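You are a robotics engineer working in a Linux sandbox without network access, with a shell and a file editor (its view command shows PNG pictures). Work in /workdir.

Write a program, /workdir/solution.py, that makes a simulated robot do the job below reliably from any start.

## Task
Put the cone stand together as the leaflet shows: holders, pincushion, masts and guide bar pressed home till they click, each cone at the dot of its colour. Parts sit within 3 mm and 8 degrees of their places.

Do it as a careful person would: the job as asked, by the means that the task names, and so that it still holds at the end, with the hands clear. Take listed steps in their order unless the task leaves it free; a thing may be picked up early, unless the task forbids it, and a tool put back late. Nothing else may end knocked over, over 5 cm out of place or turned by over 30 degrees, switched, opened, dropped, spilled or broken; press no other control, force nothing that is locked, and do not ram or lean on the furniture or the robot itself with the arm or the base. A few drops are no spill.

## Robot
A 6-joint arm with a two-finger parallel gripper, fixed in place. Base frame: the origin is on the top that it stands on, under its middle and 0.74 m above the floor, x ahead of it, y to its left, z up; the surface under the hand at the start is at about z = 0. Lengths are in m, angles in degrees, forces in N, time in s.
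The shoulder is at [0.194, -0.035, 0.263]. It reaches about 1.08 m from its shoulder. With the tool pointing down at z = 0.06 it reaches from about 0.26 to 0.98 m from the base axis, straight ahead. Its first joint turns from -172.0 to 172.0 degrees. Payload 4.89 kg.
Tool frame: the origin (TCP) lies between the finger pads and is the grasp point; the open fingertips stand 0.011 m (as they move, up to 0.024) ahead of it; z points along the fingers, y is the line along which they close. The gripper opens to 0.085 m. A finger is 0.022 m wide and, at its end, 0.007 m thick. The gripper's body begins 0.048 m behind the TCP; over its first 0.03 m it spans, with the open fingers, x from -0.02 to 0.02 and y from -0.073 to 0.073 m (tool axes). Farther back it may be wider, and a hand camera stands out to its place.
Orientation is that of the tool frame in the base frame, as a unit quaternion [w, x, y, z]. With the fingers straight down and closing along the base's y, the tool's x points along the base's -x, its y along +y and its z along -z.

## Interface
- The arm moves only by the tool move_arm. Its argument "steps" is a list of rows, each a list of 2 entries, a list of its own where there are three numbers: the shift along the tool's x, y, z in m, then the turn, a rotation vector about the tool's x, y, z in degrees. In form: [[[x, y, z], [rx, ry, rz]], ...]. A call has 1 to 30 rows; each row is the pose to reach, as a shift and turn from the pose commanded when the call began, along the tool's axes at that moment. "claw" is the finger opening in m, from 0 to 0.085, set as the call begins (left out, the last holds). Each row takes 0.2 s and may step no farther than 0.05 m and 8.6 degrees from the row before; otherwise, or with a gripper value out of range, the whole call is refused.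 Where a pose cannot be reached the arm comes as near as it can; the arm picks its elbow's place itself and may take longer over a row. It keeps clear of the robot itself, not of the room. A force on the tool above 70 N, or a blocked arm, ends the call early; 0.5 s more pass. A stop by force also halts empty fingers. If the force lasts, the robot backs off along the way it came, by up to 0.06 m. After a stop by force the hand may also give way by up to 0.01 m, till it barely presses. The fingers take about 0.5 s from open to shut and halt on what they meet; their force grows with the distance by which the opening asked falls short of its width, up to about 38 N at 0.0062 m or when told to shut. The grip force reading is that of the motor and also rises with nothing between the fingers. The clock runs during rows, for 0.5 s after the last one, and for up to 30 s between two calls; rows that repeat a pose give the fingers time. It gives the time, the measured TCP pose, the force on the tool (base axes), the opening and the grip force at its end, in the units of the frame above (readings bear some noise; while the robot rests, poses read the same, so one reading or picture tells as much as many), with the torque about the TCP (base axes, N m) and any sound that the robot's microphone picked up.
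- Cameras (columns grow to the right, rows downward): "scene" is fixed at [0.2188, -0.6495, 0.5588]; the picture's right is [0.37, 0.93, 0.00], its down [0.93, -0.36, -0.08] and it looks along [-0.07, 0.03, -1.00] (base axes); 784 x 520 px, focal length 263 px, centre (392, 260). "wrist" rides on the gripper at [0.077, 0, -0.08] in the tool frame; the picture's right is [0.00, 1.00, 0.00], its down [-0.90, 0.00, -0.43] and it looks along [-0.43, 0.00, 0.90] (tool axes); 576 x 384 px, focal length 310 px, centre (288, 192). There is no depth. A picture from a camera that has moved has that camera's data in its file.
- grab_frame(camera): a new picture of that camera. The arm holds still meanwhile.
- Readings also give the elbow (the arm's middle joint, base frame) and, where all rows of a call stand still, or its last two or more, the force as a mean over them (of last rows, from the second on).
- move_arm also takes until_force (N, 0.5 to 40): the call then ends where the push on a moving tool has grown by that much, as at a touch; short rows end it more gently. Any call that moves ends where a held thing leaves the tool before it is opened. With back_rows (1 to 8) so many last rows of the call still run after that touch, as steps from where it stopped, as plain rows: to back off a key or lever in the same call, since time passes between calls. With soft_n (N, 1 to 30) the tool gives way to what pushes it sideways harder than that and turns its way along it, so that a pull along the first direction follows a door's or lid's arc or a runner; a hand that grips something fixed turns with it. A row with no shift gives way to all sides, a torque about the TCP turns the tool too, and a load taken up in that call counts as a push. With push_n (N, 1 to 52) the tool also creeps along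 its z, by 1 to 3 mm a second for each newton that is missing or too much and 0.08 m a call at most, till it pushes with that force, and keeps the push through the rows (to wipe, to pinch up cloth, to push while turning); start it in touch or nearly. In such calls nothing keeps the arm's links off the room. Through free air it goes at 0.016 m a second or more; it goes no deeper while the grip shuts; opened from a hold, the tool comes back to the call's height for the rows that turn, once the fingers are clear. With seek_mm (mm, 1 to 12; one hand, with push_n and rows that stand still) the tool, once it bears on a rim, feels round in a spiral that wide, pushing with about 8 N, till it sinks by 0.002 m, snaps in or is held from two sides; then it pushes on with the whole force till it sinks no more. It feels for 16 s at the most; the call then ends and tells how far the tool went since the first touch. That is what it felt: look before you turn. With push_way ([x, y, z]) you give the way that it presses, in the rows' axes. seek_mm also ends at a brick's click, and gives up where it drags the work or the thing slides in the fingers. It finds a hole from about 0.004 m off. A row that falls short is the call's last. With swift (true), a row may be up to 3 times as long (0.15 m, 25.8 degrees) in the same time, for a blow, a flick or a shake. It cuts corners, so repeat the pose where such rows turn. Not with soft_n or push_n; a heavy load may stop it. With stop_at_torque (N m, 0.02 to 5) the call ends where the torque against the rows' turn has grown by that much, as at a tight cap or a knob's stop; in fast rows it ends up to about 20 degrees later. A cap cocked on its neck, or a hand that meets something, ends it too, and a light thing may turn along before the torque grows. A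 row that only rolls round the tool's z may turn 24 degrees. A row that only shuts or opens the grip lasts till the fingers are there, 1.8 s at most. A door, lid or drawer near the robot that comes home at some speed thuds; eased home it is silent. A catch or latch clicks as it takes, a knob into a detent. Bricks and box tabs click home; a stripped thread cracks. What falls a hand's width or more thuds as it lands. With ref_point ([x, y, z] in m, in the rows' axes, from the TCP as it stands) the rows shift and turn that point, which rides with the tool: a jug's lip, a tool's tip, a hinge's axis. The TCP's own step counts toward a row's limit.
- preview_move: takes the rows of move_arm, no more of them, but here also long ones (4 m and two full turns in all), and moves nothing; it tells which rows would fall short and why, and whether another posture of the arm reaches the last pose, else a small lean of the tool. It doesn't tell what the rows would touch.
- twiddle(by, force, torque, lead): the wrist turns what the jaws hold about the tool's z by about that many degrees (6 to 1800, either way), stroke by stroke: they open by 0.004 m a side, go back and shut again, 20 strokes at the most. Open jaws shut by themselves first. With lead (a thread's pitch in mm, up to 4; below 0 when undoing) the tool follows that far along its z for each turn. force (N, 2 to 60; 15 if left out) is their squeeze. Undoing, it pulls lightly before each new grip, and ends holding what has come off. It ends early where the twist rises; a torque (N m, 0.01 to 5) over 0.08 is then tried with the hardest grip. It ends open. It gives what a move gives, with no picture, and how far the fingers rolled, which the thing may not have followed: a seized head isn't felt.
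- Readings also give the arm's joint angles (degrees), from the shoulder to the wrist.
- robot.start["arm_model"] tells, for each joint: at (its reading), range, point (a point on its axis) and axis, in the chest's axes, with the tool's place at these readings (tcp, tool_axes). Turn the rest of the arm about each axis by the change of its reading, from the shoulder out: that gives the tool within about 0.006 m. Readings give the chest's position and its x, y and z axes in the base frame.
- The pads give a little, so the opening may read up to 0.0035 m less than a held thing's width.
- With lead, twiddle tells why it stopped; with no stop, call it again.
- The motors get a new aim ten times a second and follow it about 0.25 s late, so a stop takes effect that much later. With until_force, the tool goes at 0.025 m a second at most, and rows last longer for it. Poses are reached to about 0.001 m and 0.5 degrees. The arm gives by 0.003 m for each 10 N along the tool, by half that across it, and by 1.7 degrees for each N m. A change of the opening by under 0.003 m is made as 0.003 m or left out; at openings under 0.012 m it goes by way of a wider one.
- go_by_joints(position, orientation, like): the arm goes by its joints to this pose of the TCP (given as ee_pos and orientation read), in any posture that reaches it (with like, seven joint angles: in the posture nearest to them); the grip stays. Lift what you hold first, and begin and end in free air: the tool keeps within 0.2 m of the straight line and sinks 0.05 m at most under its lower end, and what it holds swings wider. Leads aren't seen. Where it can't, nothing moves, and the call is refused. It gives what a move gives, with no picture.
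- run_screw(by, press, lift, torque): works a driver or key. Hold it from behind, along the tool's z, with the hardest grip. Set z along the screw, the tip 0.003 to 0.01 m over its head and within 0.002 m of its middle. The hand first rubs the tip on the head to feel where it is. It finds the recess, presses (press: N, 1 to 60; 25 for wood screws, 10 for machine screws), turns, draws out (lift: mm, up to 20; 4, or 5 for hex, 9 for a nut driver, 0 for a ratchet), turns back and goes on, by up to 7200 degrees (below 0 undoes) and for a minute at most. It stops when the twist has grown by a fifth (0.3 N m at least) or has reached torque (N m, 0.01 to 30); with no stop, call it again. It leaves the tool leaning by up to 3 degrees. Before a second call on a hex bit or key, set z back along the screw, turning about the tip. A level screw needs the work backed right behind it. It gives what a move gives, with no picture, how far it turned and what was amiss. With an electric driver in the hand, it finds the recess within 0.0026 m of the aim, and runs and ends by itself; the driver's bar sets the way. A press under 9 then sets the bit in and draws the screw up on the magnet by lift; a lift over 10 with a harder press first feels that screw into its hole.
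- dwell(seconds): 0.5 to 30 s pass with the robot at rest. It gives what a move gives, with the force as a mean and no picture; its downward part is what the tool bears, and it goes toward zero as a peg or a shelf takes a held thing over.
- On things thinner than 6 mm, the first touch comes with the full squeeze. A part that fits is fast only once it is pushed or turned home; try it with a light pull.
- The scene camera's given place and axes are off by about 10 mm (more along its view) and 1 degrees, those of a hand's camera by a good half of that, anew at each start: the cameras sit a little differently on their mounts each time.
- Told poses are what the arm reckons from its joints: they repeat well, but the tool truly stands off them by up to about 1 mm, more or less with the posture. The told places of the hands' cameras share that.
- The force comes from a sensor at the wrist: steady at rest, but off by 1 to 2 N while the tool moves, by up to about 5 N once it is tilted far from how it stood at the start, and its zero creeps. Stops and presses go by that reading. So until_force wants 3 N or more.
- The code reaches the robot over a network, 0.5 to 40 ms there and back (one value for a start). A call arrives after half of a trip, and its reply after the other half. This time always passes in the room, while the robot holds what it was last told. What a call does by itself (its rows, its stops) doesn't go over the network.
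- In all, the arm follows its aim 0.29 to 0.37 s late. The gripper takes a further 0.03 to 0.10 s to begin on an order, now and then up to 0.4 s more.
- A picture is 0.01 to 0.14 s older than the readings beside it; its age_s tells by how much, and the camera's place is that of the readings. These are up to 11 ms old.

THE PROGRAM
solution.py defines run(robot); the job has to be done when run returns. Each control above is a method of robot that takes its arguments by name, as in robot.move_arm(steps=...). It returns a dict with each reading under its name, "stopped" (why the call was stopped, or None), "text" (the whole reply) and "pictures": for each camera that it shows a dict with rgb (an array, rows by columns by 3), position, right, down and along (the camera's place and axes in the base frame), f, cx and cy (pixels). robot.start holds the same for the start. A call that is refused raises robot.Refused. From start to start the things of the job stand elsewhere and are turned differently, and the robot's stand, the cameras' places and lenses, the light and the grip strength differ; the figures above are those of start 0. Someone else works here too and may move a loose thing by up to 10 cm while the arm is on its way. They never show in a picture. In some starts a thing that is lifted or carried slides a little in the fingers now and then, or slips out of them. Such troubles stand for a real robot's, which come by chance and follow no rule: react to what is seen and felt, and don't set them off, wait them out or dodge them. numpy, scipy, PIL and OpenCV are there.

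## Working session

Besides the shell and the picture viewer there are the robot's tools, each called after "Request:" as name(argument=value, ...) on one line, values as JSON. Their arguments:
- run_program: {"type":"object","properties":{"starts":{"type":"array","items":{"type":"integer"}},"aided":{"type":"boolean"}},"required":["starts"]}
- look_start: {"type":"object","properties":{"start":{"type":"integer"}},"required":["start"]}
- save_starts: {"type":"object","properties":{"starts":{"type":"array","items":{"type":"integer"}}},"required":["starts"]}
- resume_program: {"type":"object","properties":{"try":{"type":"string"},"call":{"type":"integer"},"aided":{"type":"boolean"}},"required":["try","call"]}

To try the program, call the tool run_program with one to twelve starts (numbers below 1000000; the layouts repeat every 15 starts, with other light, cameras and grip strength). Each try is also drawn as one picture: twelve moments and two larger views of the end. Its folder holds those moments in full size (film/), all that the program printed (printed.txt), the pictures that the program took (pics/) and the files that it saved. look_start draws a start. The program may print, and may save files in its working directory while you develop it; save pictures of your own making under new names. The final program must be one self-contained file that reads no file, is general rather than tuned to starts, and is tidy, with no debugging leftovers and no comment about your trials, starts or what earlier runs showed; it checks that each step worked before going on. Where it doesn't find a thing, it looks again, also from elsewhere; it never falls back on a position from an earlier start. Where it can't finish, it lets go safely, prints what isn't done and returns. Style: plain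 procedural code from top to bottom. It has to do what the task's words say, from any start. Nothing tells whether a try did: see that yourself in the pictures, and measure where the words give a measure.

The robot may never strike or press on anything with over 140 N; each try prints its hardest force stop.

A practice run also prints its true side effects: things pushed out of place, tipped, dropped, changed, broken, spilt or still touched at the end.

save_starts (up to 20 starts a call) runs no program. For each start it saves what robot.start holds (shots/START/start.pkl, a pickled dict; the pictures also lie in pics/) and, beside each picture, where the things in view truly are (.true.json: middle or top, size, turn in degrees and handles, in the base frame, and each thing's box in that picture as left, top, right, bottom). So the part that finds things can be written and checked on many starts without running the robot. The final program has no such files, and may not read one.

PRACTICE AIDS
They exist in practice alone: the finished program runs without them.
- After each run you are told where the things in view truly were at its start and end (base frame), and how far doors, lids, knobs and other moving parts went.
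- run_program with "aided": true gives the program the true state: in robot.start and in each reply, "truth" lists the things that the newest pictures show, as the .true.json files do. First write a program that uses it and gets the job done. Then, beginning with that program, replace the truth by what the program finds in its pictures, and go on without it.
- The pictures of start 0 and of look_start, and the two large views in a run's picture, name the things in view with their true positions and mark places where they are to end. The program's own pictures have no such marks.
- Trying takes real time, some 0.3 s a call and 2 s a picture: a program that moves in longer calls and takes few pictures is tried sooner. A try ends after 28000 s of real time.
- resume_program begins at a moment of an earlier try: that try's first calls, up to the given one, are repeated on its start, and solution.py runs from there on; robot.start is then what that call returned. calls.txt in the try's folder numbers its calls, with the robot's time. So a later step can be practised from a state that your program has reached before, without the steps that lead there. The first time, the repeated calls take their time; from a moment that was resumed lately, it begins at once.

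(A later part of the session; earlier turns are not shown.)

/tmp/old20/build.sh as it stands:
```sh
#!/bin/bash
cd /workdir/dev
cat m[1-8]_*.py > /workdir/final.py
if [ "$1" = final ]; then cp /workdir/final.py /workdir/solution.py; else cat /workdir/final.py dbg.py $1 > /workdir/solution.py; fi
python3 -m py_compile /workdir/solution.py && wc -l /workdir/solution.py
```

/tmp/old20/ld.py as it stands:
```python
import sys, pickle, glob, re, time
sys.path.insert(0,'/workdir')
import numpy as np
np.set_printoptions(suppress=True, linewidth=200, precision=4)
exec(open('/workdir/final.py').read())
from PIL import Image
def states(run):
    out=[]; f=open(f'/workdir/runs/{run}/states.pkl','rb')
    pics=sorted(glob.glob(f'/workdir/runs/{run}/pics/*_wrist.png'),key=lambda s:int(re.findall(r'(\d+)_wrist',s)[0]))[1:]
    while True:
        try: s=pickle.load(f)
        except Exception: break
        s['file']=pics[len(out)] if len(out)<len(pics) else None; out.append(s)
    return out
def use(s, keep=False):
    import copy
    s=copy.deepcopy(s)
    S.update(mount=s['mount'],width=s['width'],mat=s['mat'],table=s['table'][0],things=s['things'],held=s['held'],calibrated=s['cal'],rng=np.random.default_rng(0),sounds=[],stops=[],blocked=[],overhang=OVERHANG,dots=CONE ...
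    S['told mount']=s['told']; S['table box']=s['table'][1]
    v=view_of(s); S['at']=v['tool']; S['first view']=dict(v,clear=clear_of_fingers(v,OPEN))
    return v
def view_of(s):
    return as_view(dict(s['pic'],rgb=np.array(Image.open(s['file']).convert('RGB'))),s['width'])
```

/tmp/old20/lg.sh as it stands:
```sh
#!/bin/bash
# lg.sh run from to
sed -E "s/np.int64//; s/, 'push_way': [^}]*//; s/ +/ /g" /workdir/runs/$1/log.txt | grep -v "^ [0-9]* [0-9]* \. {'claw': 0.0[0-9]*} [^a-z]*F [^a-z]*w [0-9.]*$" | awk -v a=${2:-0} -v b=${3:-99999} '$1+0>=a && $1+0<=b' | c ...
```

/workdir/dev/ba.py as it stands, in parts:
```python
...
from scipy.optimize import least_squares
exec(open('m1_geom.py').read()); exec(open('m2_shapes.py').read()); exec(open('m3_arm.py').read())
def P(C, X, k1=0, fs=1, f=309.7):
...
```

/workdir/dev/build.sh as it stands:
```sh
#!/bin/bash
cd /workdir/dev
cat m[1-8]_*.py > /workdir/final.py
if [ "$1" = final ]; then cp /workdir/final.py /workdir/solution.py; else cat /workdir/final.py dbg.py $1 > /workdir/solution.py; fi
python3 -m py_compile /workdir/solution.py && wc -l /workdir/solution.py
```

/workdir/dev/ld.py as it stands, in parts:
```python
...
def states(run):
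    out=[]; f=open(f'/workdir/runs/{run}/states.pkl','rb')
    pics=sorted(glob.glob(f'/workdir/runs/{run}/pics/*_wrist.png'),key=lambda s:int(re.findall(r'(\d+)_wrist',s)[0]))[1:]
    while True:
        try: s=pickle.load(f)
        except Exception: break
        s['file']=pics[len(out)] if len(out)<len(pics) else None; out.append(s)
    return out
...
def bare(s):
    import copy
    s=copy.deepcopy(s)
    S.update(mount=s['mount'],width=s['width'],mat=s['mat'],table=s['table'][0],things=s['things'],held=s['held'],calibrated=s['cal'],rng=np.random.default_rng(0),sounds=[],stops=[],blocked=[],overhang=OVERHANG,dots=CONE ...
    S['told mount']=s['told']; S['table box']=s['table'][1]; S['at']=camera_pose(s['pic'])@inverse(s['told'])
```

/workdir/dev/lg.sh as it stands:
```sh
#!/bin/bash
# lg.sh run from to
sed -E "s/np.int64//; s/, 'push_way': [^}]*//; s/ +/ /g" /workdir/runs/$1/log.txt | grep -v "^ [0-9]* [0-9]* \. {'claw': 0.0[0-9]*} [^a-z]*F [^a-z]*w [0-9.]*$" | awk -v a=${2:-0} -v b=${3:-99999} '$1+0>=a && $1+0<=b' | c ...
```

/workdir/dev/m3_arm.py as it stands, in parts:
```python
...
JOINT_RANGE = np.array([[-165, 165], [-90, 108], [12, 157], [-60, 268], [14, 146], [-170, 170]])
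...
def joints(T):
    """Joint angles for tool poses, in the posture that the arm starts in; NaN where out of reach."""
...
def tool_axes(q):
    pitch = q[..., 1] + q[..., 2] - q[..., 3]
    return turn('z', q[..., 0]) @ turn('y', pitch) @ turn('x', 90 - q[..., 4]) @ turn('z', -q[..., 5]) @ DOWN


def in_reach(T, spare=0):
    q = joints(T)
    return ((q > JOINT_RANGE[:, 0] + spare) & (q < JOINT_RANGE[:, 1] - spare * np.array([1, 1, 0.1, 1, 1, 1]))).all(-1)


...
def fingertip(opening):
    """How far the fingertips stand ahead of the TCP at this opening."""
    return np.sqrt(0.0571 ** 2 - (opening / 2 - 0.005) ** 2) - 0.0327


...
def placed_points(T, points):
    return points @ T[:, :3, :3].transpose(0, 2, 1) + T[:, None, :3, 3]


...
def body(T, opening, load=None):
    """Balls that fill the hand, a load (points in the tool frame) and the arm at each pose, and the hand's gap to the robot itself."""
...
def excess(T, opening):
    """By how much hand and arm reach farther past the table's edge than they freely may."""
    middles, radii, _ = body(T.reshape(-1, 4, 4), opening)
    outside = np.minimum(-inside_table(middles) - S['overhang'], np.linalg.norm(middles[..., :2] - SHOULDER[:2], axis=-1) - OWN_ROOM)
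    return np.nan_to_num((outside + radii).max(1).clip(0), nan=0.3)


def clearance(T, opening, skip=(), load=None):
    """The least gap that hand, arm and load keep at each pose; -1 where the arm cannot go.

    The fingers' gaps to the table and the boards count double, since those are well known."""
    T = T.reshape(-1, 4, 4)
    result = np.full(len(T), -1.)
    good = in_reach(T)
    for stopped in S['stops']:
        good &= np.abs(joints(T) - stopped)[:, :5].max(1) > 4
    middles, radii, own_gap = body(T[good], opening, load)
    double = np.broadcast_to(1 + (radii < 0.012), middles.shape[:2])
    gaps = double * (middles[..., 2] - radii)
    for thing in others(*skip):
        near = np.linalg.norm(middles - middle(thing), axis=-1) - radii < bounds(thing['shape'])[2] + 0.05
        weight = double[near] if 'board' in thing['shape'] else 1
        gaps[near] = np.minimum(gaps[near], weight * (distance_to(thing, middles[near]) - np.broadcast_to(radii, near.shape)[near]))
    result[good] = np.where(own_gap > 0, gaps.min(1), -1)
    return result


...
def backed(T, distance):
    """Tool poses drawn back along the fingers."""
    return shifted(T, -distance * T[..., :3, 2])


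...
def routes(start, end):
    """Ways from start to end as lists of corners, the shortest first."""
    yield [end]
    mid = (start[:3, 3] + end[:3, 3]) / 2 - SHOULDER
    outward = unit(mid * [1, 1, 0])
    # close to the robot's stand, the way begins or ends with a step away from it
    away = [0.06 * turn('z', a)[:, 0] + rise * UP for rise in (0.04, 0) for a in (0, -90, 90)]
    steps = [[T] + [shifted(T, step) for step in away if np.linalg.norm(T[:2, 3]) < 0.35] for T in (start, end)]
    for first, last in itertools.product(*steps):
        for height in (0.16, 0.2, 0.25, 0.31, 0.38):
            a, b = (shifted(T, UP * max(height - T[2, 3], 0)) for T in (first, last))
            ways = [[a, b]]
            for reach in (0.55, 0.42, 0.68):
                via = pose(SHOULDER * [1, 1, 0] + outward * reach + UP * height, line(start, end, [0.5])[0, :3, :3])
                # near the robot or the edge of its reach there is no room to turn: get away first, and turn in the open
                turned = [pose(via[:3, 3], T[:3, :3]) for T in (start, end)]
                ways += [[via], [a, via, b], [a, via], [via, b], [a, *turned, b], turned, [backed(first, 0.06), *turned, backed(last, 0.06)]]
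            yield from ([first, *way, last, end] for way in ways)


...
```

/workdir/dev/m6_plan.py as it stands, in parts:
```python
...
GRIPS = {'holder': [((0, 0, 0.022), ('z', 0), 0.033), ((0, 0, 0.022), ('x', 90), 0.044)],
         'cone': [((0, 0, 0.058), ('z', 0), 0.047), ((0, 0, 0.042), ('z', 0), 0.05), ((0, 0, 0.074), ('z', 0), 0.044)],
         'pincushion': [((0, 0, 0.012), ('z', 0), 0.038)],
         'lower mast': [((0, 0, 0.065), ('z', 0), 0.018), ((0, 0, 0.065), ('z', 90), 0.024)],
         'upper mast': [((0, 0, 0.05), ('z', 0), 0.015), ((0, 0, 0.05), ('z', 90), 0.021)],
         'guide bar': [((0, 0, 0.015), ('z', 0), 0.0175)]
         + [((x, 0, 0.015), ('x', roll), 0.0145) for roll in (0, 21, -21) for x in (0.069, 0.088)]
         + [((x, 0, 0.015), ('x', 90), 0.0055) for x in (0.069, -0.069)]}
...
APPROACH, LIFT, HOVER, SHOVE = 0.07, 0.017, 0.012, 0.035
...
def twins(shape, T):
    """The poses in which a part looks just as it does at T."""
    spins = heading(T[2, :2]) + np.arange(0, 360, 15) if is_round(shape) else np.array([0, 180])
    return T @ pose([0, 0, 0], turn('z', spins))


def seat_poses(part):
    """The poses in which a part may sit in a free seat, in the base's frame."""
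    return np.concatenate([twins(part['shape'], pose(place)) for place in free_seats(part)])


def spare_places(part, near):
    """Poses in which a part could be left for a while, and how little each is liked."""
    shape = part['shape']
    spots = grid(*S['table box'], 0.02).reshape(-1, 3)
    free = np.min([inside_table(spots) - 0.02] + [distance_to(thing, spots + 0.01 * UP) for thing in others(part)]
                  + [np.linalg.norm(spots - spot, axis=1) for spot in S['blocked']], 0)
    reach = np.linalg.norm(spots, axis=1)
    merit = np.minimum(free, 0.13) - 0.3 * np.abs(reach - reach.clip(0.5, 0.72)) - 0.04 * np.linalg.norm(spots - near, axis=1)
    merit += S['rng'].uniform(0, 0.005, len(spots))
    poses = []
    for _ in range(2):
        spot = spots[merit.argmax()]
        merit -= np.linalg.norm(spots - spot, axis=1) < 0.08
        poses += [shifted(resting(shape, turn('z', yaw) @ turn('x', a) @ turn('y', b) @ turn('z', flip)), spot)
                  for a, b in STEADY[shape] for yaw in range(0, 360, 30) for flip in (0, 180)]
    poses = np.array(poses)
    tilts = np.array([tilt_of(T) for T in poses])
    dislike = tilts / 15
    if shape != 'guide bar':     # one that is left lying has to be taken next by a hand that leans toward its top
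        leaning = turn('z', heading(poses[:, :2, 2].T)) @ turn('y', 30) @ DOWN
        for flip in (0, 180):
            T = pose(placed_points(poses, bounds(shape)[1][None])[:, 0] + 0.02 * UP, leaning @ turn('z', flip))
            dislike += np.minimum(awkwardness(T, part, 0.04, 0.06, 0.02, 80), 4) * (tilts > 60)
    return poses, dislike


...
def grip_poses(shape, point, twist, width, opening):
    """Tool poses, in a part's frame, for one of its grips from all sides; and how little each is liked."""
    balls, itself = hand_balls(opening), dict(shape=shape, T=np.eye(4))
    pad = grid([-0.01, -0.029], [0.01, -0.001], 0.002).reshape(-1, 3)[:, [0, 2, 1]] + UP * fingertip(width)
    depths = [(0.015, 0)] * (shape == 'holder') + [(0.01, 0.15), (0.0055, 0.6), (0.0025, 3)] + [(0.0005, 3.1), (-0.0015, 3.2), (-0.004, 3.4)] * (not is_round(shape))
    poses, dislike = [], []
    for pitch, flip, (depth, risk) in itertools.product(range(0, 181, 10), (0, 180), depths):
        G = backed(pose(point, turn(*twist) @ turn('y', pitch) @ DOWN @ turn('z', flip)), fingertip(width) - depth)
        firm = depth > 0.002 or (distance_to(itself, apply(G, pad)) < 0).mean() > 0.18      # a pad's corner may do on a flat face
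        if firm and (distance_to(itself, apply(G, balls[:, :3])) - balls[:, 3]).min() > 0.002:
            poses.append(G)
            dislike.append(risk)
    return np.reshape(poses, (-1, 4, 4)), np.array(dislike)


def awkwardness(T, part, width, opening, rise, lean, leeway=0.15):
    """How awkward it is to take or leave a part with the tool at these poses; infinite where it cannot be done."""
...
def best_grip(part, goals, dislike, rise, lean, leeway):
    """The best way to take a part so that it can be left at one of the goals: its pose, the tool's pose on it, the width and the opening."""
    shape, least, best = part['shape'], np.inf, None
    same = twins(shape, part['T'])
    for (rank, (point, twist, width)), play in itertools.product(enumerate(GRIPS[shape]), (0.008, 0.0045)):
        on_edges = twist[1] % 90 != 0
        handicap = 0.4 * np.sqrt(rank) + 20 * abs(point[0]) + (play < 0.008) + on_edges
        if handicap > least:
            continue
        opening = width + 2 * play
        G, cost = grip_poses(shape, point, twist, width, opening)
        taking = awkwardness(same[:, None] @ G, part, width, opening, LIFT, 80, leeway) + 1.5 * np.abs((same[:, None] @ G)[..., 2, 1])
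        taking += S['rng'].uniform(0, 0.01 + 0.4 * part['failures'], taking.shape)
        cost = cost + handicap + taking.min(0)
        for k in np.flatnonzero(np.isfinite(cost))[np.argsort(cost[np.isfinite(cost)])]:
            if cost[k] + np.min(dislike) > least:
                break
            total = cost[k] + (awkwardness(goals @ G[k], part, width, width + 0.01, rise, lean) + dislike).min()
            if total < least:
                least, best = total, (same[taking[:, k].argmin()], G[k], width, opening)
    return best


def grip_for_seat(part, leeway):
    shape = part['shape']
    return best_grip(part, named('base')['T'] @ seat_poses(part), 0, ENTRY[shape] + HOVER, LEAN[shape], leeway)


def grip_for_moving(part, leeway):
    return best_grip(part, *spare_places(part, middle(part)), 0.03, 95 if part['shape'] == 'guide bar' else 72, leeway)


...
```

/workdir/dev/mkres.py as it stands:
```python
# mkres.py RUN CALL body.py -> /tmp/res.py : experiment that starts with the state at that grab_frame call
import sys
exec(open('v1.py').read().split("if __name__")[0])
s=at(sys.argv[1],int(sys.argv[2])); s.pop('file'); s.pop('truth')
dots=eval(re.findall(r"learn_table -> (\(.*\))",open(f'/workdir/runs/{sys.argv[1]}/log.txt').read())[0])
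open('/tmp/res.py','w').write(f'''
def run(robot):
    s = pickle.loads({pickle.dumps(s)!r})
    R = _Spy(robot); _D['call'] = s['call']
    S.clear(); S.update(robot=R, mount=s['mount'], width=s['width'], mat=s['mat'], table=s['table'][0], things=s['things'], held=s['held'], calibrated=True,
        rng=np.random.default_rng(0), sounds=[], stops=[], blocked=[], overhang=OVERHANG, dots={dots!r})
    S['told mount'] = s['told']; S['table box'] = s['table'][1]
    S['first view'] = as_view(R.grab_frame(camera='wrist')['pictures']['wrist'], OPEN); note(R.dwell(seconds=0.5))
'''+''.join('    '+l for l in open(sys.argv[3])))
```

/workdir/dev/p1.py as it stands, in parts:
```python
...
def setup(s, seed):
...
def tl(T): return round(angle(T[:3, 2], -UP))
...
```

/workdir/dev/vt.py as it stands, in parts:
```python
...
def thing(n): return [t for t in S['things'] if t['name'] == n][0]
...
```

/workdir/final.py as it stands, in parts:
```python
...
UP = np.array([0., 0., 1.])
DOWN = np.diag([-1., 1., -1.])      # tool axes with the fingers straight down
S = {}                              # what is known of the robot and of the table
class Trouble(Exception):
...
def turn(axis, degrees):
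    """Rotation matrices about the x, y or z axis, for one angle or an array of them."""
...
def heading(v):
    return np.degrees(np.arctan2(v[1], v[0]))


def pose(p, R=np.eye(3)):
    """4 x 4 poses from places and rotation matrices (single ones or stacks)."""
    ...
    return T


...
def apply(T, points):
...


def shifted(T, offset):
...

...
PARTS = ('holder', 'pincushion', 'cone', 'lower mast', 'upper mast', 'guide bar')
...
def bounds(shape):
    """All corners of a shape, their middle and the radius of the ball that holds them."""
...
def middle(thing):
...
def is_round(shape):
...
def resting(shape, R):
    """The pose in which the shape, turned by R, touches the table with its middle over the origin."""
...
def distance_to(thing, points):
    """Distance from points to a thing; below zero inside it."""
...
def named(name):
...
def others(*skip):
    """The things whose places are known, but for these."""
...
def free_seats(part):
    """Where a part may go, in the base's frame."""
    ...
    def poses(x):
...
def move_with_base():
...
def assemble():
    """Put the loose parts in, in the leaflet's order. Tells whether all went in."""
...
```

```bash
cd /workdir/dev && python3 - <<'E'
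p='m6_plan.py'; s=open(p).read()
s=s.replace("for roll in (0, 21, -21) for x in (0.069, 0.088)]","for roll in (0, 21, -21, 27, -27) for x in (0.069, 0.088, 0.095)]")
s=s.replace("""    depths = [(0.015, 0)] * (shape == 'holder') + [(0.01, 0.15), (0.0055, 0.6), (0.0025, 3)] + [(0.0005, 3.1), (-0.0015, 3.2), (-0.004, 3.4)] * (not is_round(shape))
""","""    depths = [(0.015, 0)] * (shape == 'holder') + [(0.01, 0.15), (0.0055, 0.6), (0.0025, 3)]      # how far the fingertips reach past the point
    depths += [(0.004, 1.3), (0.0005, 3.1), (-0.0015, 3.2), (-0.004, 3.4)] * (not is_round(shape))
""")
open(p,'w').write(s)
E
./build.sh; cat > p8.py <<'E'
exec(open('ld.py').read())
rng=np.random.default_rng(0)
for run in sys.argv[1:]:
    s=[s for s in states(run) if s['where'][1]=='take'][-1]; print(run)
    for k in range(7):
        bare(s); part=named('guide bar'); part['failures']=0
        if k: part['T']=shifted(part['T'],rng.uniform(-1,1,3)*[0.0015,0.0015,0.001])
        d=rng.uniform(-0.06,0.06,3)*[1,1,0]*(k>3); named('base')['T']=shifted(named('base')['T'],d); move_with_base()
        t0=time.time(); g=grip_for_seat(part,0)
        if not g: print('   none',d,bool(grip_for_moving(part,0))); continue
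        T,G,w,o=g; print('  ',d[:2].round(2),(apply(G,UP*fingertip(w))*1000).round(),'roll %.0f'%np.degrees(np.arcsin(G[2,1])),o,joints(T@G).round(),(clearance(T@G,o,[part])*1000).round(1),'%.0fs'%(time.time()-t0))
E
python3 p8.py 020_start15 016_start0
```

```text
1791 /workdir/solution.py
020_start15
   [ 0. -0.] [93.  0. 12.] roll 0 0.0305 [-94.  14. 144. 128.  89.   2.] [4.4] 1s
   [0. 0.] [69. -2. 11.] roll -27 0.0305 [-65.  14. 153. 152. 113.  34.] [4.6] 1s
   [ 0. -0.] [92.  0. 10.] roll 0 0.0235 [-94.  15. 144. 129.  89.   2.] [5.1] 1s
   [-0. -0.] [69. -2. 11.] roll -27 0.0235 [-65.  14. 153. 153. 113.  34.] [5.4] 1s
   [ 0.01 -0.01] [91.  0. 11.] roll 0 0.0305 [-95.  20. 137. 118.  89.   1.] [8.1] 1s
   [ 0.02 -0.01] [91.  0. 11.] roll 0 0.0305 [-94.  21. 137. 118.  89.   1.] [8.1] 1s
   [-0.    0.05] [69. -1. 11.] roll -21 0.0235 [-69.  12. 157. 158. 109.  29.] [4.2] 1s
016_start0
   none [-0.  0. -0.] False
   none [ 0. -0.  0.] False
   [-0.  0.] [95.  1. 13.] roll -27 0.0235 [-32.   8. 157. 141. 106.  77.] [4.5] 1s
   none [ 0. -0. -0.] False
   none [ 0.0096 -0.0242  0.    ] False
   none [-0.0473  0.0155  0.    ] False
   [-0.01  0.01] [95.  1. 13.] roll -27 0.0235 [-32.   8. 156. 141. 106.  77.] [4.2] 1s
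```

```bash
cd /workdir/dev && cat > /tmp/a.py <<'E'
exec(open('ld.py').read())
for run in ('016_start0','020_start15'):
    s=[s for s in states(run) if s['where'][1]=='take'][-1]; bare(s); part=named('guide bar')
    print(run,S['mount'][:3,3],[(t['shape'],middle(t).round(3).tolist(),round(heading(t['T'][:3,0]))) for t in S['things'][1:5]], part['T'].round(3).tolist())
    for x in (-0.095,0.095):
      for flip in (0,180):
        out=[]
        for pitch in (20,30,40,50):
            T=part['T']@backed(pose((x,0,0.015),turn('y',np.sign(x)*pitch)@DOWN@turn('z',flip)),fingertip(0.0145)-0.0055)
            Ts=np.array([T,backed(T,0.035),backed(T,0.07),shifted(T,LIFT*UP)]); m,r,own=body(Ts,0.0235)
            g={t['name']:(distance_to(t,m)-r).min() for t in others(part)}; n=min(g,key=g.get)
            out.append('%d: q3 %.0f q6 %.0f own %.0f st %.0f %s %.0f ex %.0f'%(pitch,joints(Ts)[:,2].max(),joints(T)[5],own.min()*1000,g['robot stand']*1000,n[:3],g[n]*1000,excess(Ts,0.0235).max()*1000))
        if T[1,3]<-0.15: print(' y%.2f'%T[1,3],flip,' | '.join(out))
E
python3 /tmp/a.py
```

```text
016_start0 [ 0.0755 -0.0005 -0.0862] [('leaflet', [0.004, -0.456, 0.133], 90), ('base', [0.222, -0.48, 0.042], -69), ('mast board', [0.28, -0.148, 0.01], 73), ('cone board', [0.261, -0.765, 0.005], 90)] [[0.299, -0.954, 0.0, 0.194], [0.954, 0.299, -0.0, -0.121], [0.0, 0.0, 1.0, 0.018], [0.0, 0.0, 0.0, 1.0]]
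 y-0.23 0 20: q3 154 q6 -174 own 53 st -12 rob -12 ex 4 | 30: q3 147 q6 -175 own 53 st -7 rob -7 ex 26 | 40: q3 141 q6 -176 own 53 st -5 rob -5 ex 27 | 50: q3 134 q6 -177 own 53 st -2 lea -9 ex 28
 y-0.23 180 20: q3 154 q6 6 own 45 st -12 rob -12 ex 4 | 30: q3 147 q6 5 own 51 st -7 rob -7 ex 26 | 40: q3 141 q6 4 own 51 st -5 rob -5 ex 27 | 50: q3 134 q6 3 own 51 st -2 lea -9 ex 28
020_start15 [ 0.0811  0.0013 -0.0789] [('leaflet', [0.003, -0.456, 0.133], 90), ('base', [0.222, -0.481, 0.042], -70), ('mast board', [0.28, -0.15, 0.01], 73), ('cone board', [0.26, -0.766, 0.005], 90)] [[-0.109, 0.994, 0.0, 0.192], [-0.994, -0.109, 0.0, -0.122], [0.0, -0.0, 1.0, 0.018], [0.0, 0.0, 0.0, 1.0]]
 y-0.23 0 20: q3 151 q6 2 own 56 st -1 rob -1 ex 6 | 30: q3 144 q6 2 own 56 st 2 rob 2 ex 0 | 40: q3 137 q6 1 own 56 st 4 red 3 ex 0 | 50: q3 131 q6 1 own 56 st 7 red -20 ex 5
 y-0.23 180 20: q3 151 q6 -178 own 52 st -1 rob -1 ex 6 | 30: q3 144 q6 -178 own 52 st 2 red -15 ex 0 | 40: q3 137 q6 -179 own 52 st 4 red -32 ex 0 | 50: q3 131 q6 -179 own 52 st 7 red -42 ex 5
```

```bash
cd /workdir/dev && python3 - <<'E'
p='m6_plan.py'; s=open(p).read()
s=s.replace("(0, 21, -21, 27, -27)","(0, 21, -21, 30, -30)")
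s=s.replace("enumerate(GRIPS[shape]), (0.008, 0.0045)):","enumerate(GRIPS[shape]), plays):")
s=s.replace("    same = twins(shape, part['T'])\n","    same, plays = twins(shape, part['T']), [0.008, 0.0045] + [0.003] * (shape == 'guide bar')\n")
s=s.replace("+ (play < 0.008) + on_edges","+ (0.008 - play) / 0.0035 + on_edges")
open(p,'w').write(s)
p='m3_arm.py'; s=open(p).read()
s=s.replace("""    The fingers' gaps to the table and the boards count double, since those are well known.""","""    The fingers' gaps to the table and the boards count double or more, since those are well known.""")
s=s.replace("weight = double[near] if 'board' in thing['shape'] else 1","weight = double[near] ** {'cone board': 1, 'mast board': 2}.get(thing['shape'], 0)")
open(p,'w').write(s)
E
./build.sh; sed -i "s/s=\[s for s in states(run) if s\['where'\]\[1\]=='take'\]\[-1\]/s=[s for s in states(run) if s['where'][1]=='take' and sum('seat' in t for t in s['things'])==11][0]/" p8.py; python3 p8.py 020_start15 016_start0 017_start9 016_start2; cat > /tmp/body.py <<'E'
assemble()
print([p['name'] for p in S['things'] if p['shape'] in PARTS and not p.get('sure')])
E
python3 mkres.py 020_start15 463 /tmp/body.py; sed -n '460,465p' ../runs/020_start15/calls.txt
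```

```text
1791 /workdir/solution.py
020_start15
   [ 0. -0.] [69.  2. 12.] roll -30 0.0205 [-46.   9. 155. 137. 104.  65.] [9.8] 2s
   [0. 0.] [69.  2. 12.] roll -30 0.0235 [-46.   9. 155. 137. 104.  65.] [10.7] 1s
   [ 0. -0.] [69.  2. 12.] roll -30 0.0205 [-46.   9. 155. 137. 104.  65.] [5.9] 1s
   [-0. -0.] [69.  2. 12.] roll -30 0.0205 [-46.   9. 155. 137. 104.  65.] [10.2] 1s
   [ 0.01 -0.01] [69.  2. 12.] roll -30 0.0205 [-46.   9. 155. 137. 104.  65.] [11.] 1s
   [ 0.02 -0.01] [69.  2. 12.] roll -30 0.0205 [-46.   9. 155. 137. 104.  65.] [11.1] 1s
   [-0.    0.05] [69.  2. 12.] roll -30 0.0205 [-46.   9. 155. 137. 104.  65.] [8.3] 1s
016_start0
   [-0.  0.] [69.  2. 12.] roll -30 0.0205 [-46.   9. 155. 137. 104.  65.] [7.] 1s
   [ 0. -0.] [69.  2. 12.] roll -30 0.0205 [-46.   9. 155. 137. 104.  65.] [6.1] 1s
   [-0.  0.] [69.  2. 12.] roll -30 0.0205 [-46.   9. 155. 137. 104.  65.] [9.3] 1s
   [ 0. -0.] [69.  2. 12.] roll -30 0.0205 [-46.   9. 155. 137. 104.  65.] [6.6] 1s
   [ 0.01 -0.02] [69.  1. 13.] roll -30 0.0205 [-46.   9. 155. 137. 104.  65.] [8.9] 1s
   [-0.05  0.02] [69.  2. 12.] roll -30 0.0205 [-46.   9. 155. 137. 104.  65.] [5.9] 1s
   [-0.01  0.01] [69.  2. 12.] roll -30 0.0205 [-46.   9. 155. 137. 104.  65.] [7.] 1s
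017_start9
   [ 0. -0.] [69.  2. 12.] roll -30 0.0205 [-46.   9. 155. 138. 105.  62.] [11.] 1s
   [-0.  0.] [69.  2. 12.] roll -30 0.0235 [-46.   9. 155. 138. 105.  62.] [10.9] 1s
   [0. 0.] [69.  2. 12.] roll -30 0.0235 [-46.   9. 155. 138. 105.  62.] [10.4] 1s
   [-0.  0.] [69.  2. 12.] roll -30 0.0235 [-46.   9. 155. 138. 105.  63.] [12.2] 1s
   [0.04 0.05] [69.  2. 12.] roll -30 0.0205 [-46.   9. 155. 138. 105.  62.] [8.9] 1s
   [-0.06  0.03] [69.  2. 12.] roll -30 0.0235 [-46.   9. 155. 138. 105.  62.] [12.] 1s
   [0.03 0.  ] [69.  2. 12.] roll -30 0.0205 [-46.   9. 156. 139. 105.  62.] [7.2] 1s
016_start2
   [-0.  0.] [95.  0.  5.] roll 0 0.0305 [-99.  14. 156. 171.  90.  -4.] [11.9] 0s
   [ 0. -0.] [95.  0.  5.] roll 0 0.0305 [-99.  14. 156. 170.  90.  -4.] [12.7] 0s
   [-0.  0.] [95.  0. 10.] roll 0 0.0305 [-99.  13. 156. 169.  90.  -4.] [15.8] 0s
   [-0.  0.] [95.  0.  5.] roll 0 0.0305 [-99.  14. 156. 171.  90.  -4.] [11.6] 0s
   [0.01 0.04] [95.  0.  5.] roll 0 0.0305 [-99.  14. 156. 170.  90.  -3.] [12.2] 0s
   [ 0.04 -0.01] [68.  0. 10.] roll 0 0.0305 [-99.  10. 153. 153.  91.  -4.] [17.5] 0s
   [ 0.02 -0.03] [95.  0. 10.] roll 0 0.0305 [-99.  13. 156. 169.  90.  -4.] [15.3] 0s
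460 1027.2 s move_arm
461 1028.4 s move_arm
462 1035.1 s move_arm
463 1035.1 s grab_frame
464 1037.3 s move_arm
465 1037.3 s grab_frame
```

```bash
cd /workdir/dev && ./build.sh /tmp/res.py
```

```text
1801 /workdir/solution.py
```

Request:
resume_program(try="020_start15", call=463, aided=true)

```text
start 15: the program ran to its end; ended at 1090 s after 27 calls; force stops 2, the hardest at 262 N; side effects: pressed on project table with the arm or base; picture: runs/028_start15/film.png
truly, at the start (base frame, m): cone stand base middle [0.222, -0.48, 0.042], turned -69.0 degrees; red overlock cone middle [0.161, -0.738, 0.058], turned 78.0 degrees; yellow overlock cone middle [0.202, -0.822, 0.058], turned 157.0 degrees; green overlock cone middle [0.049, -0.848, 0.022], turned 93.0 degrees; blue overlock cone middle [0.235, -0.717, 0.058], turned 180.0 degrees; cone holder middle [0.36, -0.831, 0.031], turned -180.0 degrees; cone holder middle [0.36, -0.699, 0.031], turned 180.0 degrees; cone holder middle [0.3, -0.857, 0.024], turned 61.0 degrees; cone holder middle [0.31, -0.746, 0.024], turned 80.0 degrees; green lower mast middle [0.247, -0.201, 0.055], turned 163.0 degrees; white upper mast middle [0.283, -0.087, 0.048], turned 163.0 degrees; thread guide bar middle [0.194, -0.122, 0.024], turned 73.0 degrees; pink pincushion middle [0.361, -0.174, 0.03], turned 163.0 degrees; mast board middle [0.28, -0.149, 0.01], turned 73.0 degrees; cone stand leaflet middle [-0.024, -0.456, 0.133], turned 90.0 degrees
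truly, at the end (base frame, m): cone stand base middle [0.222, -0.48, 0.042], turned -69.0 degrees; red overlock cone middle [0.164, -0.391, 0.071], turned 84.0 degrees; yellow overlock cone middle [0.189, -0.456, 0.071], turned 165.0 degrees; green overlock cone middle [0.213, -0.521, 0.071], turned -64.0 degrees; blue overlock cone middle [0.237, -0.585, 0.071], turned -169.0 degrees; cone holder middle [0.238, -0.585, 0.044], turned 176.0 degrees; cone holder middle [0.165, -0.391, 0.044], turned 61.0 degrees; cone holder middle [0.189, -0.456, 0.045], turned -145.0 degrees; green lower mast middle [0.267, -0.463, 0.074], turned -70.0 degrees; white upper mast middle [0.267, -0.463, 0.152], turned -70.0 degrees; thread guide bar middle [0.267, -0.463, 0.198], turned 110.0 degrees; pink pincushion middle [0.298, -0.558, 0.044], turned 146.0 degrees; cone stand leaflet middle [-0.024, -0.456, 0.133], turned 90.0 degrees; cone board middle [0.26, -0.765, 0.005], turned 90.0 degrees; mast board middle [0.28, -0.149, 0.01], turned 73.0 degrees
[]
```

```bash
cd /workdir/dev && ./lg.sh $(ls ../runs | tail -1) 0 9999 150 | head -40
```

```text
 465 1036 . {'seconds': 0.5} [ 0.243 -0.15 0.1611] F [-0.4 0.2 -1.1] w 0.0848
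 465 1036 advance ==== guide bar (failures 0)
 469 1040 study -> guide bar at [ 0.194 -0.122 0.023] tilt 0 err [-0.2 -0.1 -0.9] tilt 0.0/0 yaw -0.6
 469 1040 take guide bar tool tilt 30 at [69. 2. 12.] open 0.021 gap 10.5 excess 0 q [-46. 9. 155. 137. 104. 65.]
 473 1056 . {'until_force': 6.0} [ 0.2251 -0.0589 0.0507] F [-0.8 0.6 -0.3] w 0.0209
 475 1058 put_in guide bar
 477 1065 check_grip shift [-0.4 -0.2 -1.4] turn [-0.7 -1. 0. ] support 0.52 at [ 0.27 -0.464 0.24 ] tilt 1 err [-0.2 -0.4 0.4] tilt 1.2/1 yaw 0.2
 477 1065 base_stayed -> True at [ 0.222 -0.481 0.042] tilt 0 err [-0.2 -0.6 -0.1] tilt 0.0/0 yaw -0.5 xy [ 221.7899 -480.64 ]
 478 1068 line_up -> home [ 0.2525 -0.3956 0.2252] tilt 31
 479 1072 . {'until_force': 4.0} [ 0.2525 -0.3955 0.227 ] F [-1.5 0.7 0.7] w 0.0148 stopped in row 14: touch
 480 1072 check_grip shift [-0.1 -0.1 -0. ] turn [-0.2 -0.1 0.1] support 0.51 at [ 0.267 -0.464 0.2 ] tilt 0 err [0. 0. 0.6] tilt 0.4/0 yaw 0.5
 483 1077 in_place -> guide bar True support 0.33 at [ 0.267 -0.464 0.197] tilt 0 err [-0.2 0.2 -1.6] tilt 0.0/0 yaw 0.5
 483 1077 press guide bar
 486 1084 . {'until_force': 4.0} [ 0.2669 -0.4643 0.2403] F [-0.7 -0.3 -0.2] w 0.0 stopped in row 15: touch
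 487 1086 . {'push_n': 10.0} [ 0.2668 -0.4647 0.2401] F [-1. 1.3 10.7] w 0.0
 488 1087 . {'push_n': 17.0} [ 0.2667 -0.4646 0.24 ] F [-1. 1.6 17.6] w 0.0
 489 1088 . {'push_n': 24.0} [ 0.2666 -0.4644 0.2391] F [-1.2 3.1 22.6] w 0.0 heard: snap
 490 1090 put_in -> done
```

```bash
cd /workdir/dev && python3 - <<'E'
p='m3_arm.py'; s=open(p).read()
s=s.replace("""    # close to the robot's stand, the way begins""","""    unbent = joints(np.array([start, end]))     # with its wrist unbent the hand has room to roll
    unbent[:, 0], unbent[:, 4] = unbent[:, 0].mean(), 90
    # close to the robot's stand, the way begins""")
s=s.replace("""backed(last, 0.06)]]
""","""backed(last, 0.06)],
                         [a, *pose(via[:3, 3], tool_axes(unbent)), b]]
""")
open(p,'w').write(s)
E
./build.sh; (FALL=1 timeout 550 python3 -u p4.py 0 1 2 3 4 5 6 7 > /tmp/p4a.txt & FALL=1 timeout 550 python3 -u p4.py 8 9 10 11 12 13 14 > /tmp/p4b.txt; wait); cat /tmp/p4a.txt /tmp/p4b.txt | grep -E "left|way|Trying" | cut -c1-60
```

```text
1794 /workdir/solution.py
   left [] calls 65 rows 564 worst 47 (1, [0.05, -0.55, 0.3]
   left [] calls 38 rows 331 worst 18 (38, [0.61, 0.19, 0.21
   left [] calls 64 rows 535 worst 37 (1, [0.05, -0.59, 0.25
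   left [] calls 39 rows 374 worst 147 (1, [-0.08, -0.77, 0.
   left [] calls 46 rows 429 worst 16 (1, [0.14, -0.43, 0.31
   left [] calls 75 rows 623 worst 50 (1, [0.03, -0.62, 0.35
Trying again: the guide bar could not be gripped where it wa
Trying again: the guide bar could not be gripped where it wa
Trying again: the guide bar could not be gripped where it wa
Trying again: the guide bar could not be gripped where it wa
Trying again: the guide bar could not be gripped where it wa
   left [] calls 46 rows 444 worst 1 (14, [0.51, -0.07, 0.11
   left [] calls 51 rows 503 worst 117 (51, [0.09, -0.63, 0.
   left [] calls 36 rows 372 worst 2 (6, [0.52, -0.2, 0.22],
   left [] calls 46 rows 430 worst 68 (1, [0.51, -0.1, 0.35]
   left [] calls 50 rows 539 worst 0  7 s
   left [] calls 47 rows 436 worst 0  10 s
   left [] calls 35 rows 339 worst 5 (7, [0.48, -0.04, 0.25]Traceback (most recent call last):
  File "/workdir/dev/p4.py", line 24, in <module>
    try: assemble()
         ~~~~~~~~^^
  File "<string>", line 83, in assemble
  File "<string>", line 30, in advance
  File "<string>", line 49, in <lambda>
  File "<string>", line 85, in middle
  File "<string>", line 77, in apply
TypeError: 'NoneType' object is not subscriptable
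```

```bash
cd /workdir/dev && cat > p9.py <<'E'
import sys; A=sys.argv[1:]; sys.argv=sys.argv[:1]
exec(open('p1.py').read().split("if __name")[0])
JOINT_RANGE[4,1]=170
for s in map(int,A):
    setup(s,s); part=named('guide bar')
    for t in S['things']:
        if t['shape'] in PARTS and t is not part: t['seat']=pose(free_seats(t)[0]); t['T']=named('base')['T']@t['seat']
    goals=named('base')['T'] @ seat_poses(part)
    for goal in goals:
      for x in (0.069,-0.069):
        for pitch in (-60,-40,-20,0,20,40,60):
          for flip in (0,180):
            T=goal@backed(pose((x,0,0.015),turn('x',90)@turn('y',pitch)@DOWN@turn('z',flip)),fingertip(0.0055)-0.0055)
            if not in_reach(T): continue
            m,r,own=body(T[None],0.0155); g={t['name']:(distance_to(t,m)-r).min() for t in others(part)}; n=min(g,key=g.get)
            if g[n]>0: print(x,pitch,flip,joints(T).round(),'own %.0f'%(own[0]*1000),n,round(g[n]*1000),'ex %.0f'%(excess(T,0.0155)[0]*1000))
E
python3 p9.py 6
```

```text
-0.069 -40 0 [-50.  57. 117. 263. 138.  90.] own -28 red cone 21 ex 0
-0.069 -40 180 [-50.  57. 117. 263. 138. -90.] own -36 red cone 21 ex 0
0.069 -60 0 [-85.  60.  54.  25.  57. -90.] own 62 upper mast 9 ex 0
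0.069 -60 180 [-85.  60.  54.  25.  57.  90.] own 62 upper mast 9 ex 0
0.069 -40 0 [-78.  71.  34.  14.  70. -90.] own 63 upper mast 20 ex 0
0.069 -40 180 [-78.  71.  34.  14.  70.  90.] own 63 upper mast 20 ex 0
0.069 40 0 [-54.  73.  29.  12. 126. -90.] own -7 upper mast 47 ex 0
0.069 40 180 [-54.  73.  29.  12. 126.  90.] own -7 upper mast 47 ex 0
0.069 60 0 [-49.  63.  50.  23. 141. -90.] own 1 upper mast 48 ex 0
0.069 60 180 [-49.  63.  50.  23. 141.  90.] own 1 upper mast 48 ex 0
-0.069 -60 0 [-94.  69.  36.  15.  66. -90.] own 62 upper mast 48 ex 0
-0.069 -60 180 [-94.  69.  36.  15.  66.  90.] own 62 upper mast 48 ex 0
-0.069 40 0 [-64.  68.  39.  17. 136. -90.] own -5 upper mast 20 ex 0
-0.069 40 180 [-64.  68.  39.  17. 136.  90.] own -5 upper mast 20 ex 0
-0.069 60 0 [-60.  57.  60.  28. 152. -90.] own -1 upper mast 9 ex 0
-0.069 60 180 [-60.  57.  60.  28. 152.  90.] own -1 upper mast 9 ex 0
```

```bash
cd /workdir/dev && sed -n '/start 6/,$p' /tmp/p4a.txt | cut -c1-120 | head -24; cat >> p9.py <<'E'
    JOINT_RANGE[4,1]=146
    G,c=grip_poses('guide bar',(0.069,0,0.015),('x',90),0.0055,0.0215)
    part['T']=shifted(resting('guide bar',turn('x',90)),[0.5,-0.3,0])
    for k,g in enumerate(G):
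        T=twins('guide bar',part['T'])@g; a=awkwardness(T,part,0.0055,0.0215,LIFT,80,0)
        if np.isfinite(a).any() and tl(T[a.argmin()])>25: print('pick',tl(T[a.argmin()]),c[k],a,awkwardness(goals@g,part,0.0055,0.0155,0.025,91))
E
python3 p9.py 6 | grep pick
```

```text
start 6
   lower mast  t 90 pick 40 roll  0 gap 10.0 ex 0 at [ 0.  3. 68.] op 8 -> 50 gap 50.3 ex 0 tilt 0
   upper mast  t 90 pick 30 roll  0 gap  6.6 ex 0 at [ 0.  1. 51.] op 8 -> 60 gap 42.9 ex 0 tilt 0
   grip guide bar False 0 3.0s
   guide bar   t 90 pick  0 roll  0 gap  9.5 ex 0 at [69.  4. 15.] op 8 ->  0 gap 2.0 ex 0 tilt 90
   grip guide bar False 0 1.7s
   guide bar   t 90 pick  0 roll  0 gap  9.5 ex 0 at [69.  4. 15.] op 8 ->  0 gap 2.0 ex 0 tilt 90
   grip guide bar False 0 1.7s
   guide bar   t 90 pick  0 roll  0 gap  9.5 ex 0 at [69.  4. 15.] op 8 ->  0 gap 2.0 ex 0 tilt 90
   grip guide bar False 0 1.7s
   grip guide bar False 0.05 1.8s
   grip guide bar False 0.15 1.9s
Trying again: the guide bar could not be gripped where it was.
   grip guide bar False 0 1.7s
   guide bar   t 90 pick  0 roll  0 gap  9.5 ex 0 at [-69.  -4.  15.] op 8 ->  0 gap 2.0 ex 0 tilt 90
   grip guide bar False 0 1.7s
   grip guide bar False 0.05 1.7s
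   grip guide bar False 0.15 1.9s
Trying again: the guide bar could not be gripped where it was.
   grip guide bar False 0 1.7s
   guide bar   t 90 pick  0 roll  0 gap  9.5 ex 0 at [69. -4. 15.] op 8 ->  0 gap 2.0 ex 0 tilt 90
   grip guide bar False 0 1.7s
   grip guide bar False 0.05 1.8s
   grip guide bar False 0.15 1.9s
```

```bash
cd /workdir/dev && cat >> p9.py <<'E'
    for k,g in enumerate(G):
        T=twins('guide bar',part['T'])@g; T=T[T[:,2,2].argmin()]
        if tl(T) in (30,40): print('P',tl(T),c[k],(clearance(T,0.0215,[part])*1000).round(1),(clearance(T,0.0055,[part])*1000).round(1),joints(T).round())
E
python3 p9.py 6 2>&1 | grep -v own | head -30
```

```text
P 30 0.15 [-10.4] [-10.8] [-72.  37. 141. 187.  62. 111.]
P 30 0.6 [-2.6] [-3.] [-72.  36. 141. 187.  62. 110.]
P 30 3.0 [2.5] [2.2] [-72.  35. 141. 186.  62. 110.]
P 30 1.3 [-0.] [-0.4] [-72.  35. 141. 186.  62. 110.]
P 30 3.1 [2.6] [5.] [-73.  35. 141. 186.  62. 110.]
P 30 3.2 [2.6] [5.] [-73.  34. 141. 185.  61. 110.]
P 30 0.15 [-10.4] [-10.8] [-72.  37. 141. 187.  62. -69.]
P 30 0.6 [-2.6] [-3.] [-72.  36. 141. 187.  62. -70.]
P 30 3.0 [2.5] [2.2] [-72.  35. 141. 186.  62. -70.]
P 30 1.3 [-0.] [-0.4] [-72.  35. 141. 186.  62. -70.]
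P 30 3.1 [2.6] [5.] [-73.  35. 141. 186.  62. -70.]
P 30 3.2 [2.6] [5.] [-73.  34. 141. 185.  61. -70.]
P 40 0.15 [-11.6] [-12.] [-77.  42. 143. 196.  51. 106.]
P 40 0.6 [-4.7] [-5.1] [-78.  41. 143. 195.  51. 106.]
P 40 3.0 [-0.1] [-0.5] [-78.  41. 144. 194.  51. 105.]
P 40 1.3 [-2.4] [-2.8] [-78.  41. 144. 195.  51. 105.]
P 40 3.1 [1.9] [2.6] [-78.  40. 144. 194.  51. 105.]
P 40 3.2 [2.2] [4.2] [-79.  40. 144. 193.  51. 105.]
P 40 3.4 [2.7] [4.5] [-79.  39. 144. 193.  51. 104.]
P 40 0.15 [-11.6] [-12.] [-77.  42. 143. 196.  51. -74.]
P 40 0.6 [-4.7] [-5.1] [-78.  41. 143. 195.  51. -74.]
P 40 3.0 [-0.1] [-0.5] [-78.  41. 144. 194.  51. -75.]
P 40 1.3 [-2.4] [-2.8] [-78.  41. 144. 195.  51. -75.]
P 40 3.1 [1.9] [2.6] [-78.  40. 144. 194.  51. -75.]
P 40 3.2 [2.2] [4.2] [-79.  40. 144. 193.  51. -75.]
P 40 3.4 [2.7] [4.5] [-79.  39. 144. 193.  51. -76.]
P 40 0.15 [-11.6] [-12.] [-35.  54.  75.  95. 112. 152.]
P 40 0.6 [-4.7] [-5.1] [-35.  54.  75.  94. 112. 152.]
P 40 3.0 [-0.1] [-0.5] [-35.  54.  74.  94. 112. 152.]
P 40 1.3 [-2.4] [-2.8] [-35.  54.  74.  94. 112. 152.]
```

```bash
cd /workdir/dev && python3 - <<'E'
p='m6_plan.py'; s=open(p).read()
old=s[s.index("    if shape != 'guide bar':     # one that"):s.index("    return poses, dislike\n")]
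s=s.replace(old,'''    # one that is left lying has to be taken next by a hand that leans toward its top, or along the bar
    axis, slants = (0, (40, -40)) if shape == 'guide bar' else (2, [30])
    for slant, flip in itertools.product(slants, (0, 180)):
        leaning = turn('z', heading(poses[:, :2, axis].T)) @ turn('y', slant) @ DOWN @ turn('z', flip)
        T = pose(placed_points(poses, bounds(shape)[1][None])[:, 0] + 0.02 * UP, leaning)
        dislike += np.minimum(awkwardness(T, part, 0.04, 0.06, 0.02, 80), 4) * (tilts > 60)
''')
open(p,'w').write(s)
E
./build.sh; FALL=1 timeout 550 python3 -u p4.py 6 7 2>&1 | cut -c1-120 | head -24
```

```text
1795 /workdir/solution.py
start 6
   lower mast  t 90 pick 40 roll  0 gap 10.0 ex 0 at [ 0.  3. 68.] op 8 -> 50 gap 50.3 ex 0 tilt 0
   upper mast  t 90 pick 30 roll  0 gap  6.6 ex 0 at [ 0.  1. 51.] op 8 -> 60 gap 42.9 ex 0 tilt 0
   grip guide bar False 0 4.1s
   guide bar   t 90 pick  0 roll  0 gap  9.5 ex 0 at [69.  4. 15.] op 8 ->  0 gap 2.0 ex 0 tilt 90
   grip guide bar False 0 3.4s
   guide bar   t 90 pick  0 roll  0 gap  9.5 ex 0 at [69.  4. 15.] op 8 ->  0 gap 2.0 ex 0 tilt 90
   grip guide bar False 0 3.2s
   guide bar   t 90 pick  0 roll  0 gap  9.5 ex 0 at [69.  4. 15.] op 8 ->  0 gap 2.0 ex 0 tilt 90
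   grip guide bar False 0 3.2s
   grip guide bar False 0.05 3.3s
   grip guide bar False 0.15 3.3s
Trying again: the guide bar could not be gripped where it was.
   grip guide bar False 0 3.2s
   guide bar   t 90 pick  0 roll  0 gap  9.5 ex 0 at [-69.  -4.  15.] op 8 ->  0 gap 2.0 ex 0 tilt 90
   grip guide bar False 0 3.2s
   grip guide bar False 0.05 3.2s
   grip guide bar False 0.15 3.2s
Trying again: the guide bar could not be gripped where it was.
   grip guide bar False 0 3.1s
   guide bar   t 90 pick  0 roll  0 gap  9.5 ex 0 at [-69.   4.  15.] op 8 ->  0 gap 2.0 ex 0 tilt 90
   grip guide bar False 0 3.1s
   grip guide bar False 0.05 3.2s
   grip guide bar False 0.15 3.2s
```

```bash
cd /workdir/dev && cat > p9.py <<'E'
import sys; A=sys.argv[1:]; sys.argv=sys.argv[:1]
exec(open('p1.py').read().split("if __name")[0])
for s in map(int,A):
    setup(s,s); part=named('guide bar')
    for t in S['things']:
        if t['shape'] in PARTS and t is not part: t['seat']=pose(free_seats(t)[0]); t['T']=named('base')['T']@t['seat']
    goals=named('base')['T'] @ seat_poses(part)
    part['T']=shifted(resting('guide bar',turn('z',-50)@turn('x',90)),[0.55,-0.3,0])
    for op in (0.0215,0.0145):
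      G,c=grip_poses('guide bar',(0.069,0,0.015),('x',90),0.0055,op)
      for k,g in enumerate(G):
        T=twins('guide bar',part['T'])@g; T=T[T[:,2,2].argmin()]
        if tl(T) in (30,40) and c[k]>3.15: print('P',tl(T),c[k],(clearance(T,op,[part])*1000).round(1),joints(T).round(),awkwardness(T,part,0.0055,op,LIFT,80,0).round(1),awkwardness(goals@g,part,0.0055,0.0155,0.025,91),joints(goals@g)[:,2].round())
E
python3 p9.py 6 | head -12
```

```text
P 30 3.2 [-1000.] [ -44.   41.  140.  211.   93. -175.] inf [inf inf] [116.   7.]
P 30 3.2 [9.5] [-44.  41. 140. 211.  93.   5.] 1.5 [inf inf] [116.   7.]
P 40 3.2 [-1000.] [ -43.   51.  142.  232.   94. -175.] inf [inf inf] [113.  25.]
P 40 3.4 [-1000.] [ -43.   50.  142.  232.   94. -175.] inf [inf inf] [113.  24.]
P 40 3.2 [1.9] [-43.  51. 142. 232.  94.   5.] inf [inf inf] [113.  25.]
P 40 3.4 [3.8] [-43.  50. 142. 232.  94.   5.] inf [inf inf] [113.  24.]
P 40 3.2 [-1000.] [ -47.   61.   57.   79.   88. -178.] inf [inf inf] [ nan 117.]
P 40 3.4 [-1000.] [ -47.   61.   57.   78.   88. -178.] inf [inf inf] [ nan 117.]
P 40 3.2 [6.] [-47.  61.  57.  79.  88.   2.] inf [inf inf] [ nan 117.]
P 40 3.4 [9.9] [-47.  61.  57.  78.  88.   2.] inf [inf inf] [ nan 117.]
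P 30 3.2 [-1000.] [ -47.   54.   70.   94.   89. -177.] inf [inf inf] [ nan 123.]
P 30 3.2 [9.5] [-47.  54.  70.  94.  89.   3.] inf [inf inf] [ nan 123.]
```

```bash
cd /workdir/dev && ./build.sh
```

```text
1795 /workdir/solution.py
```

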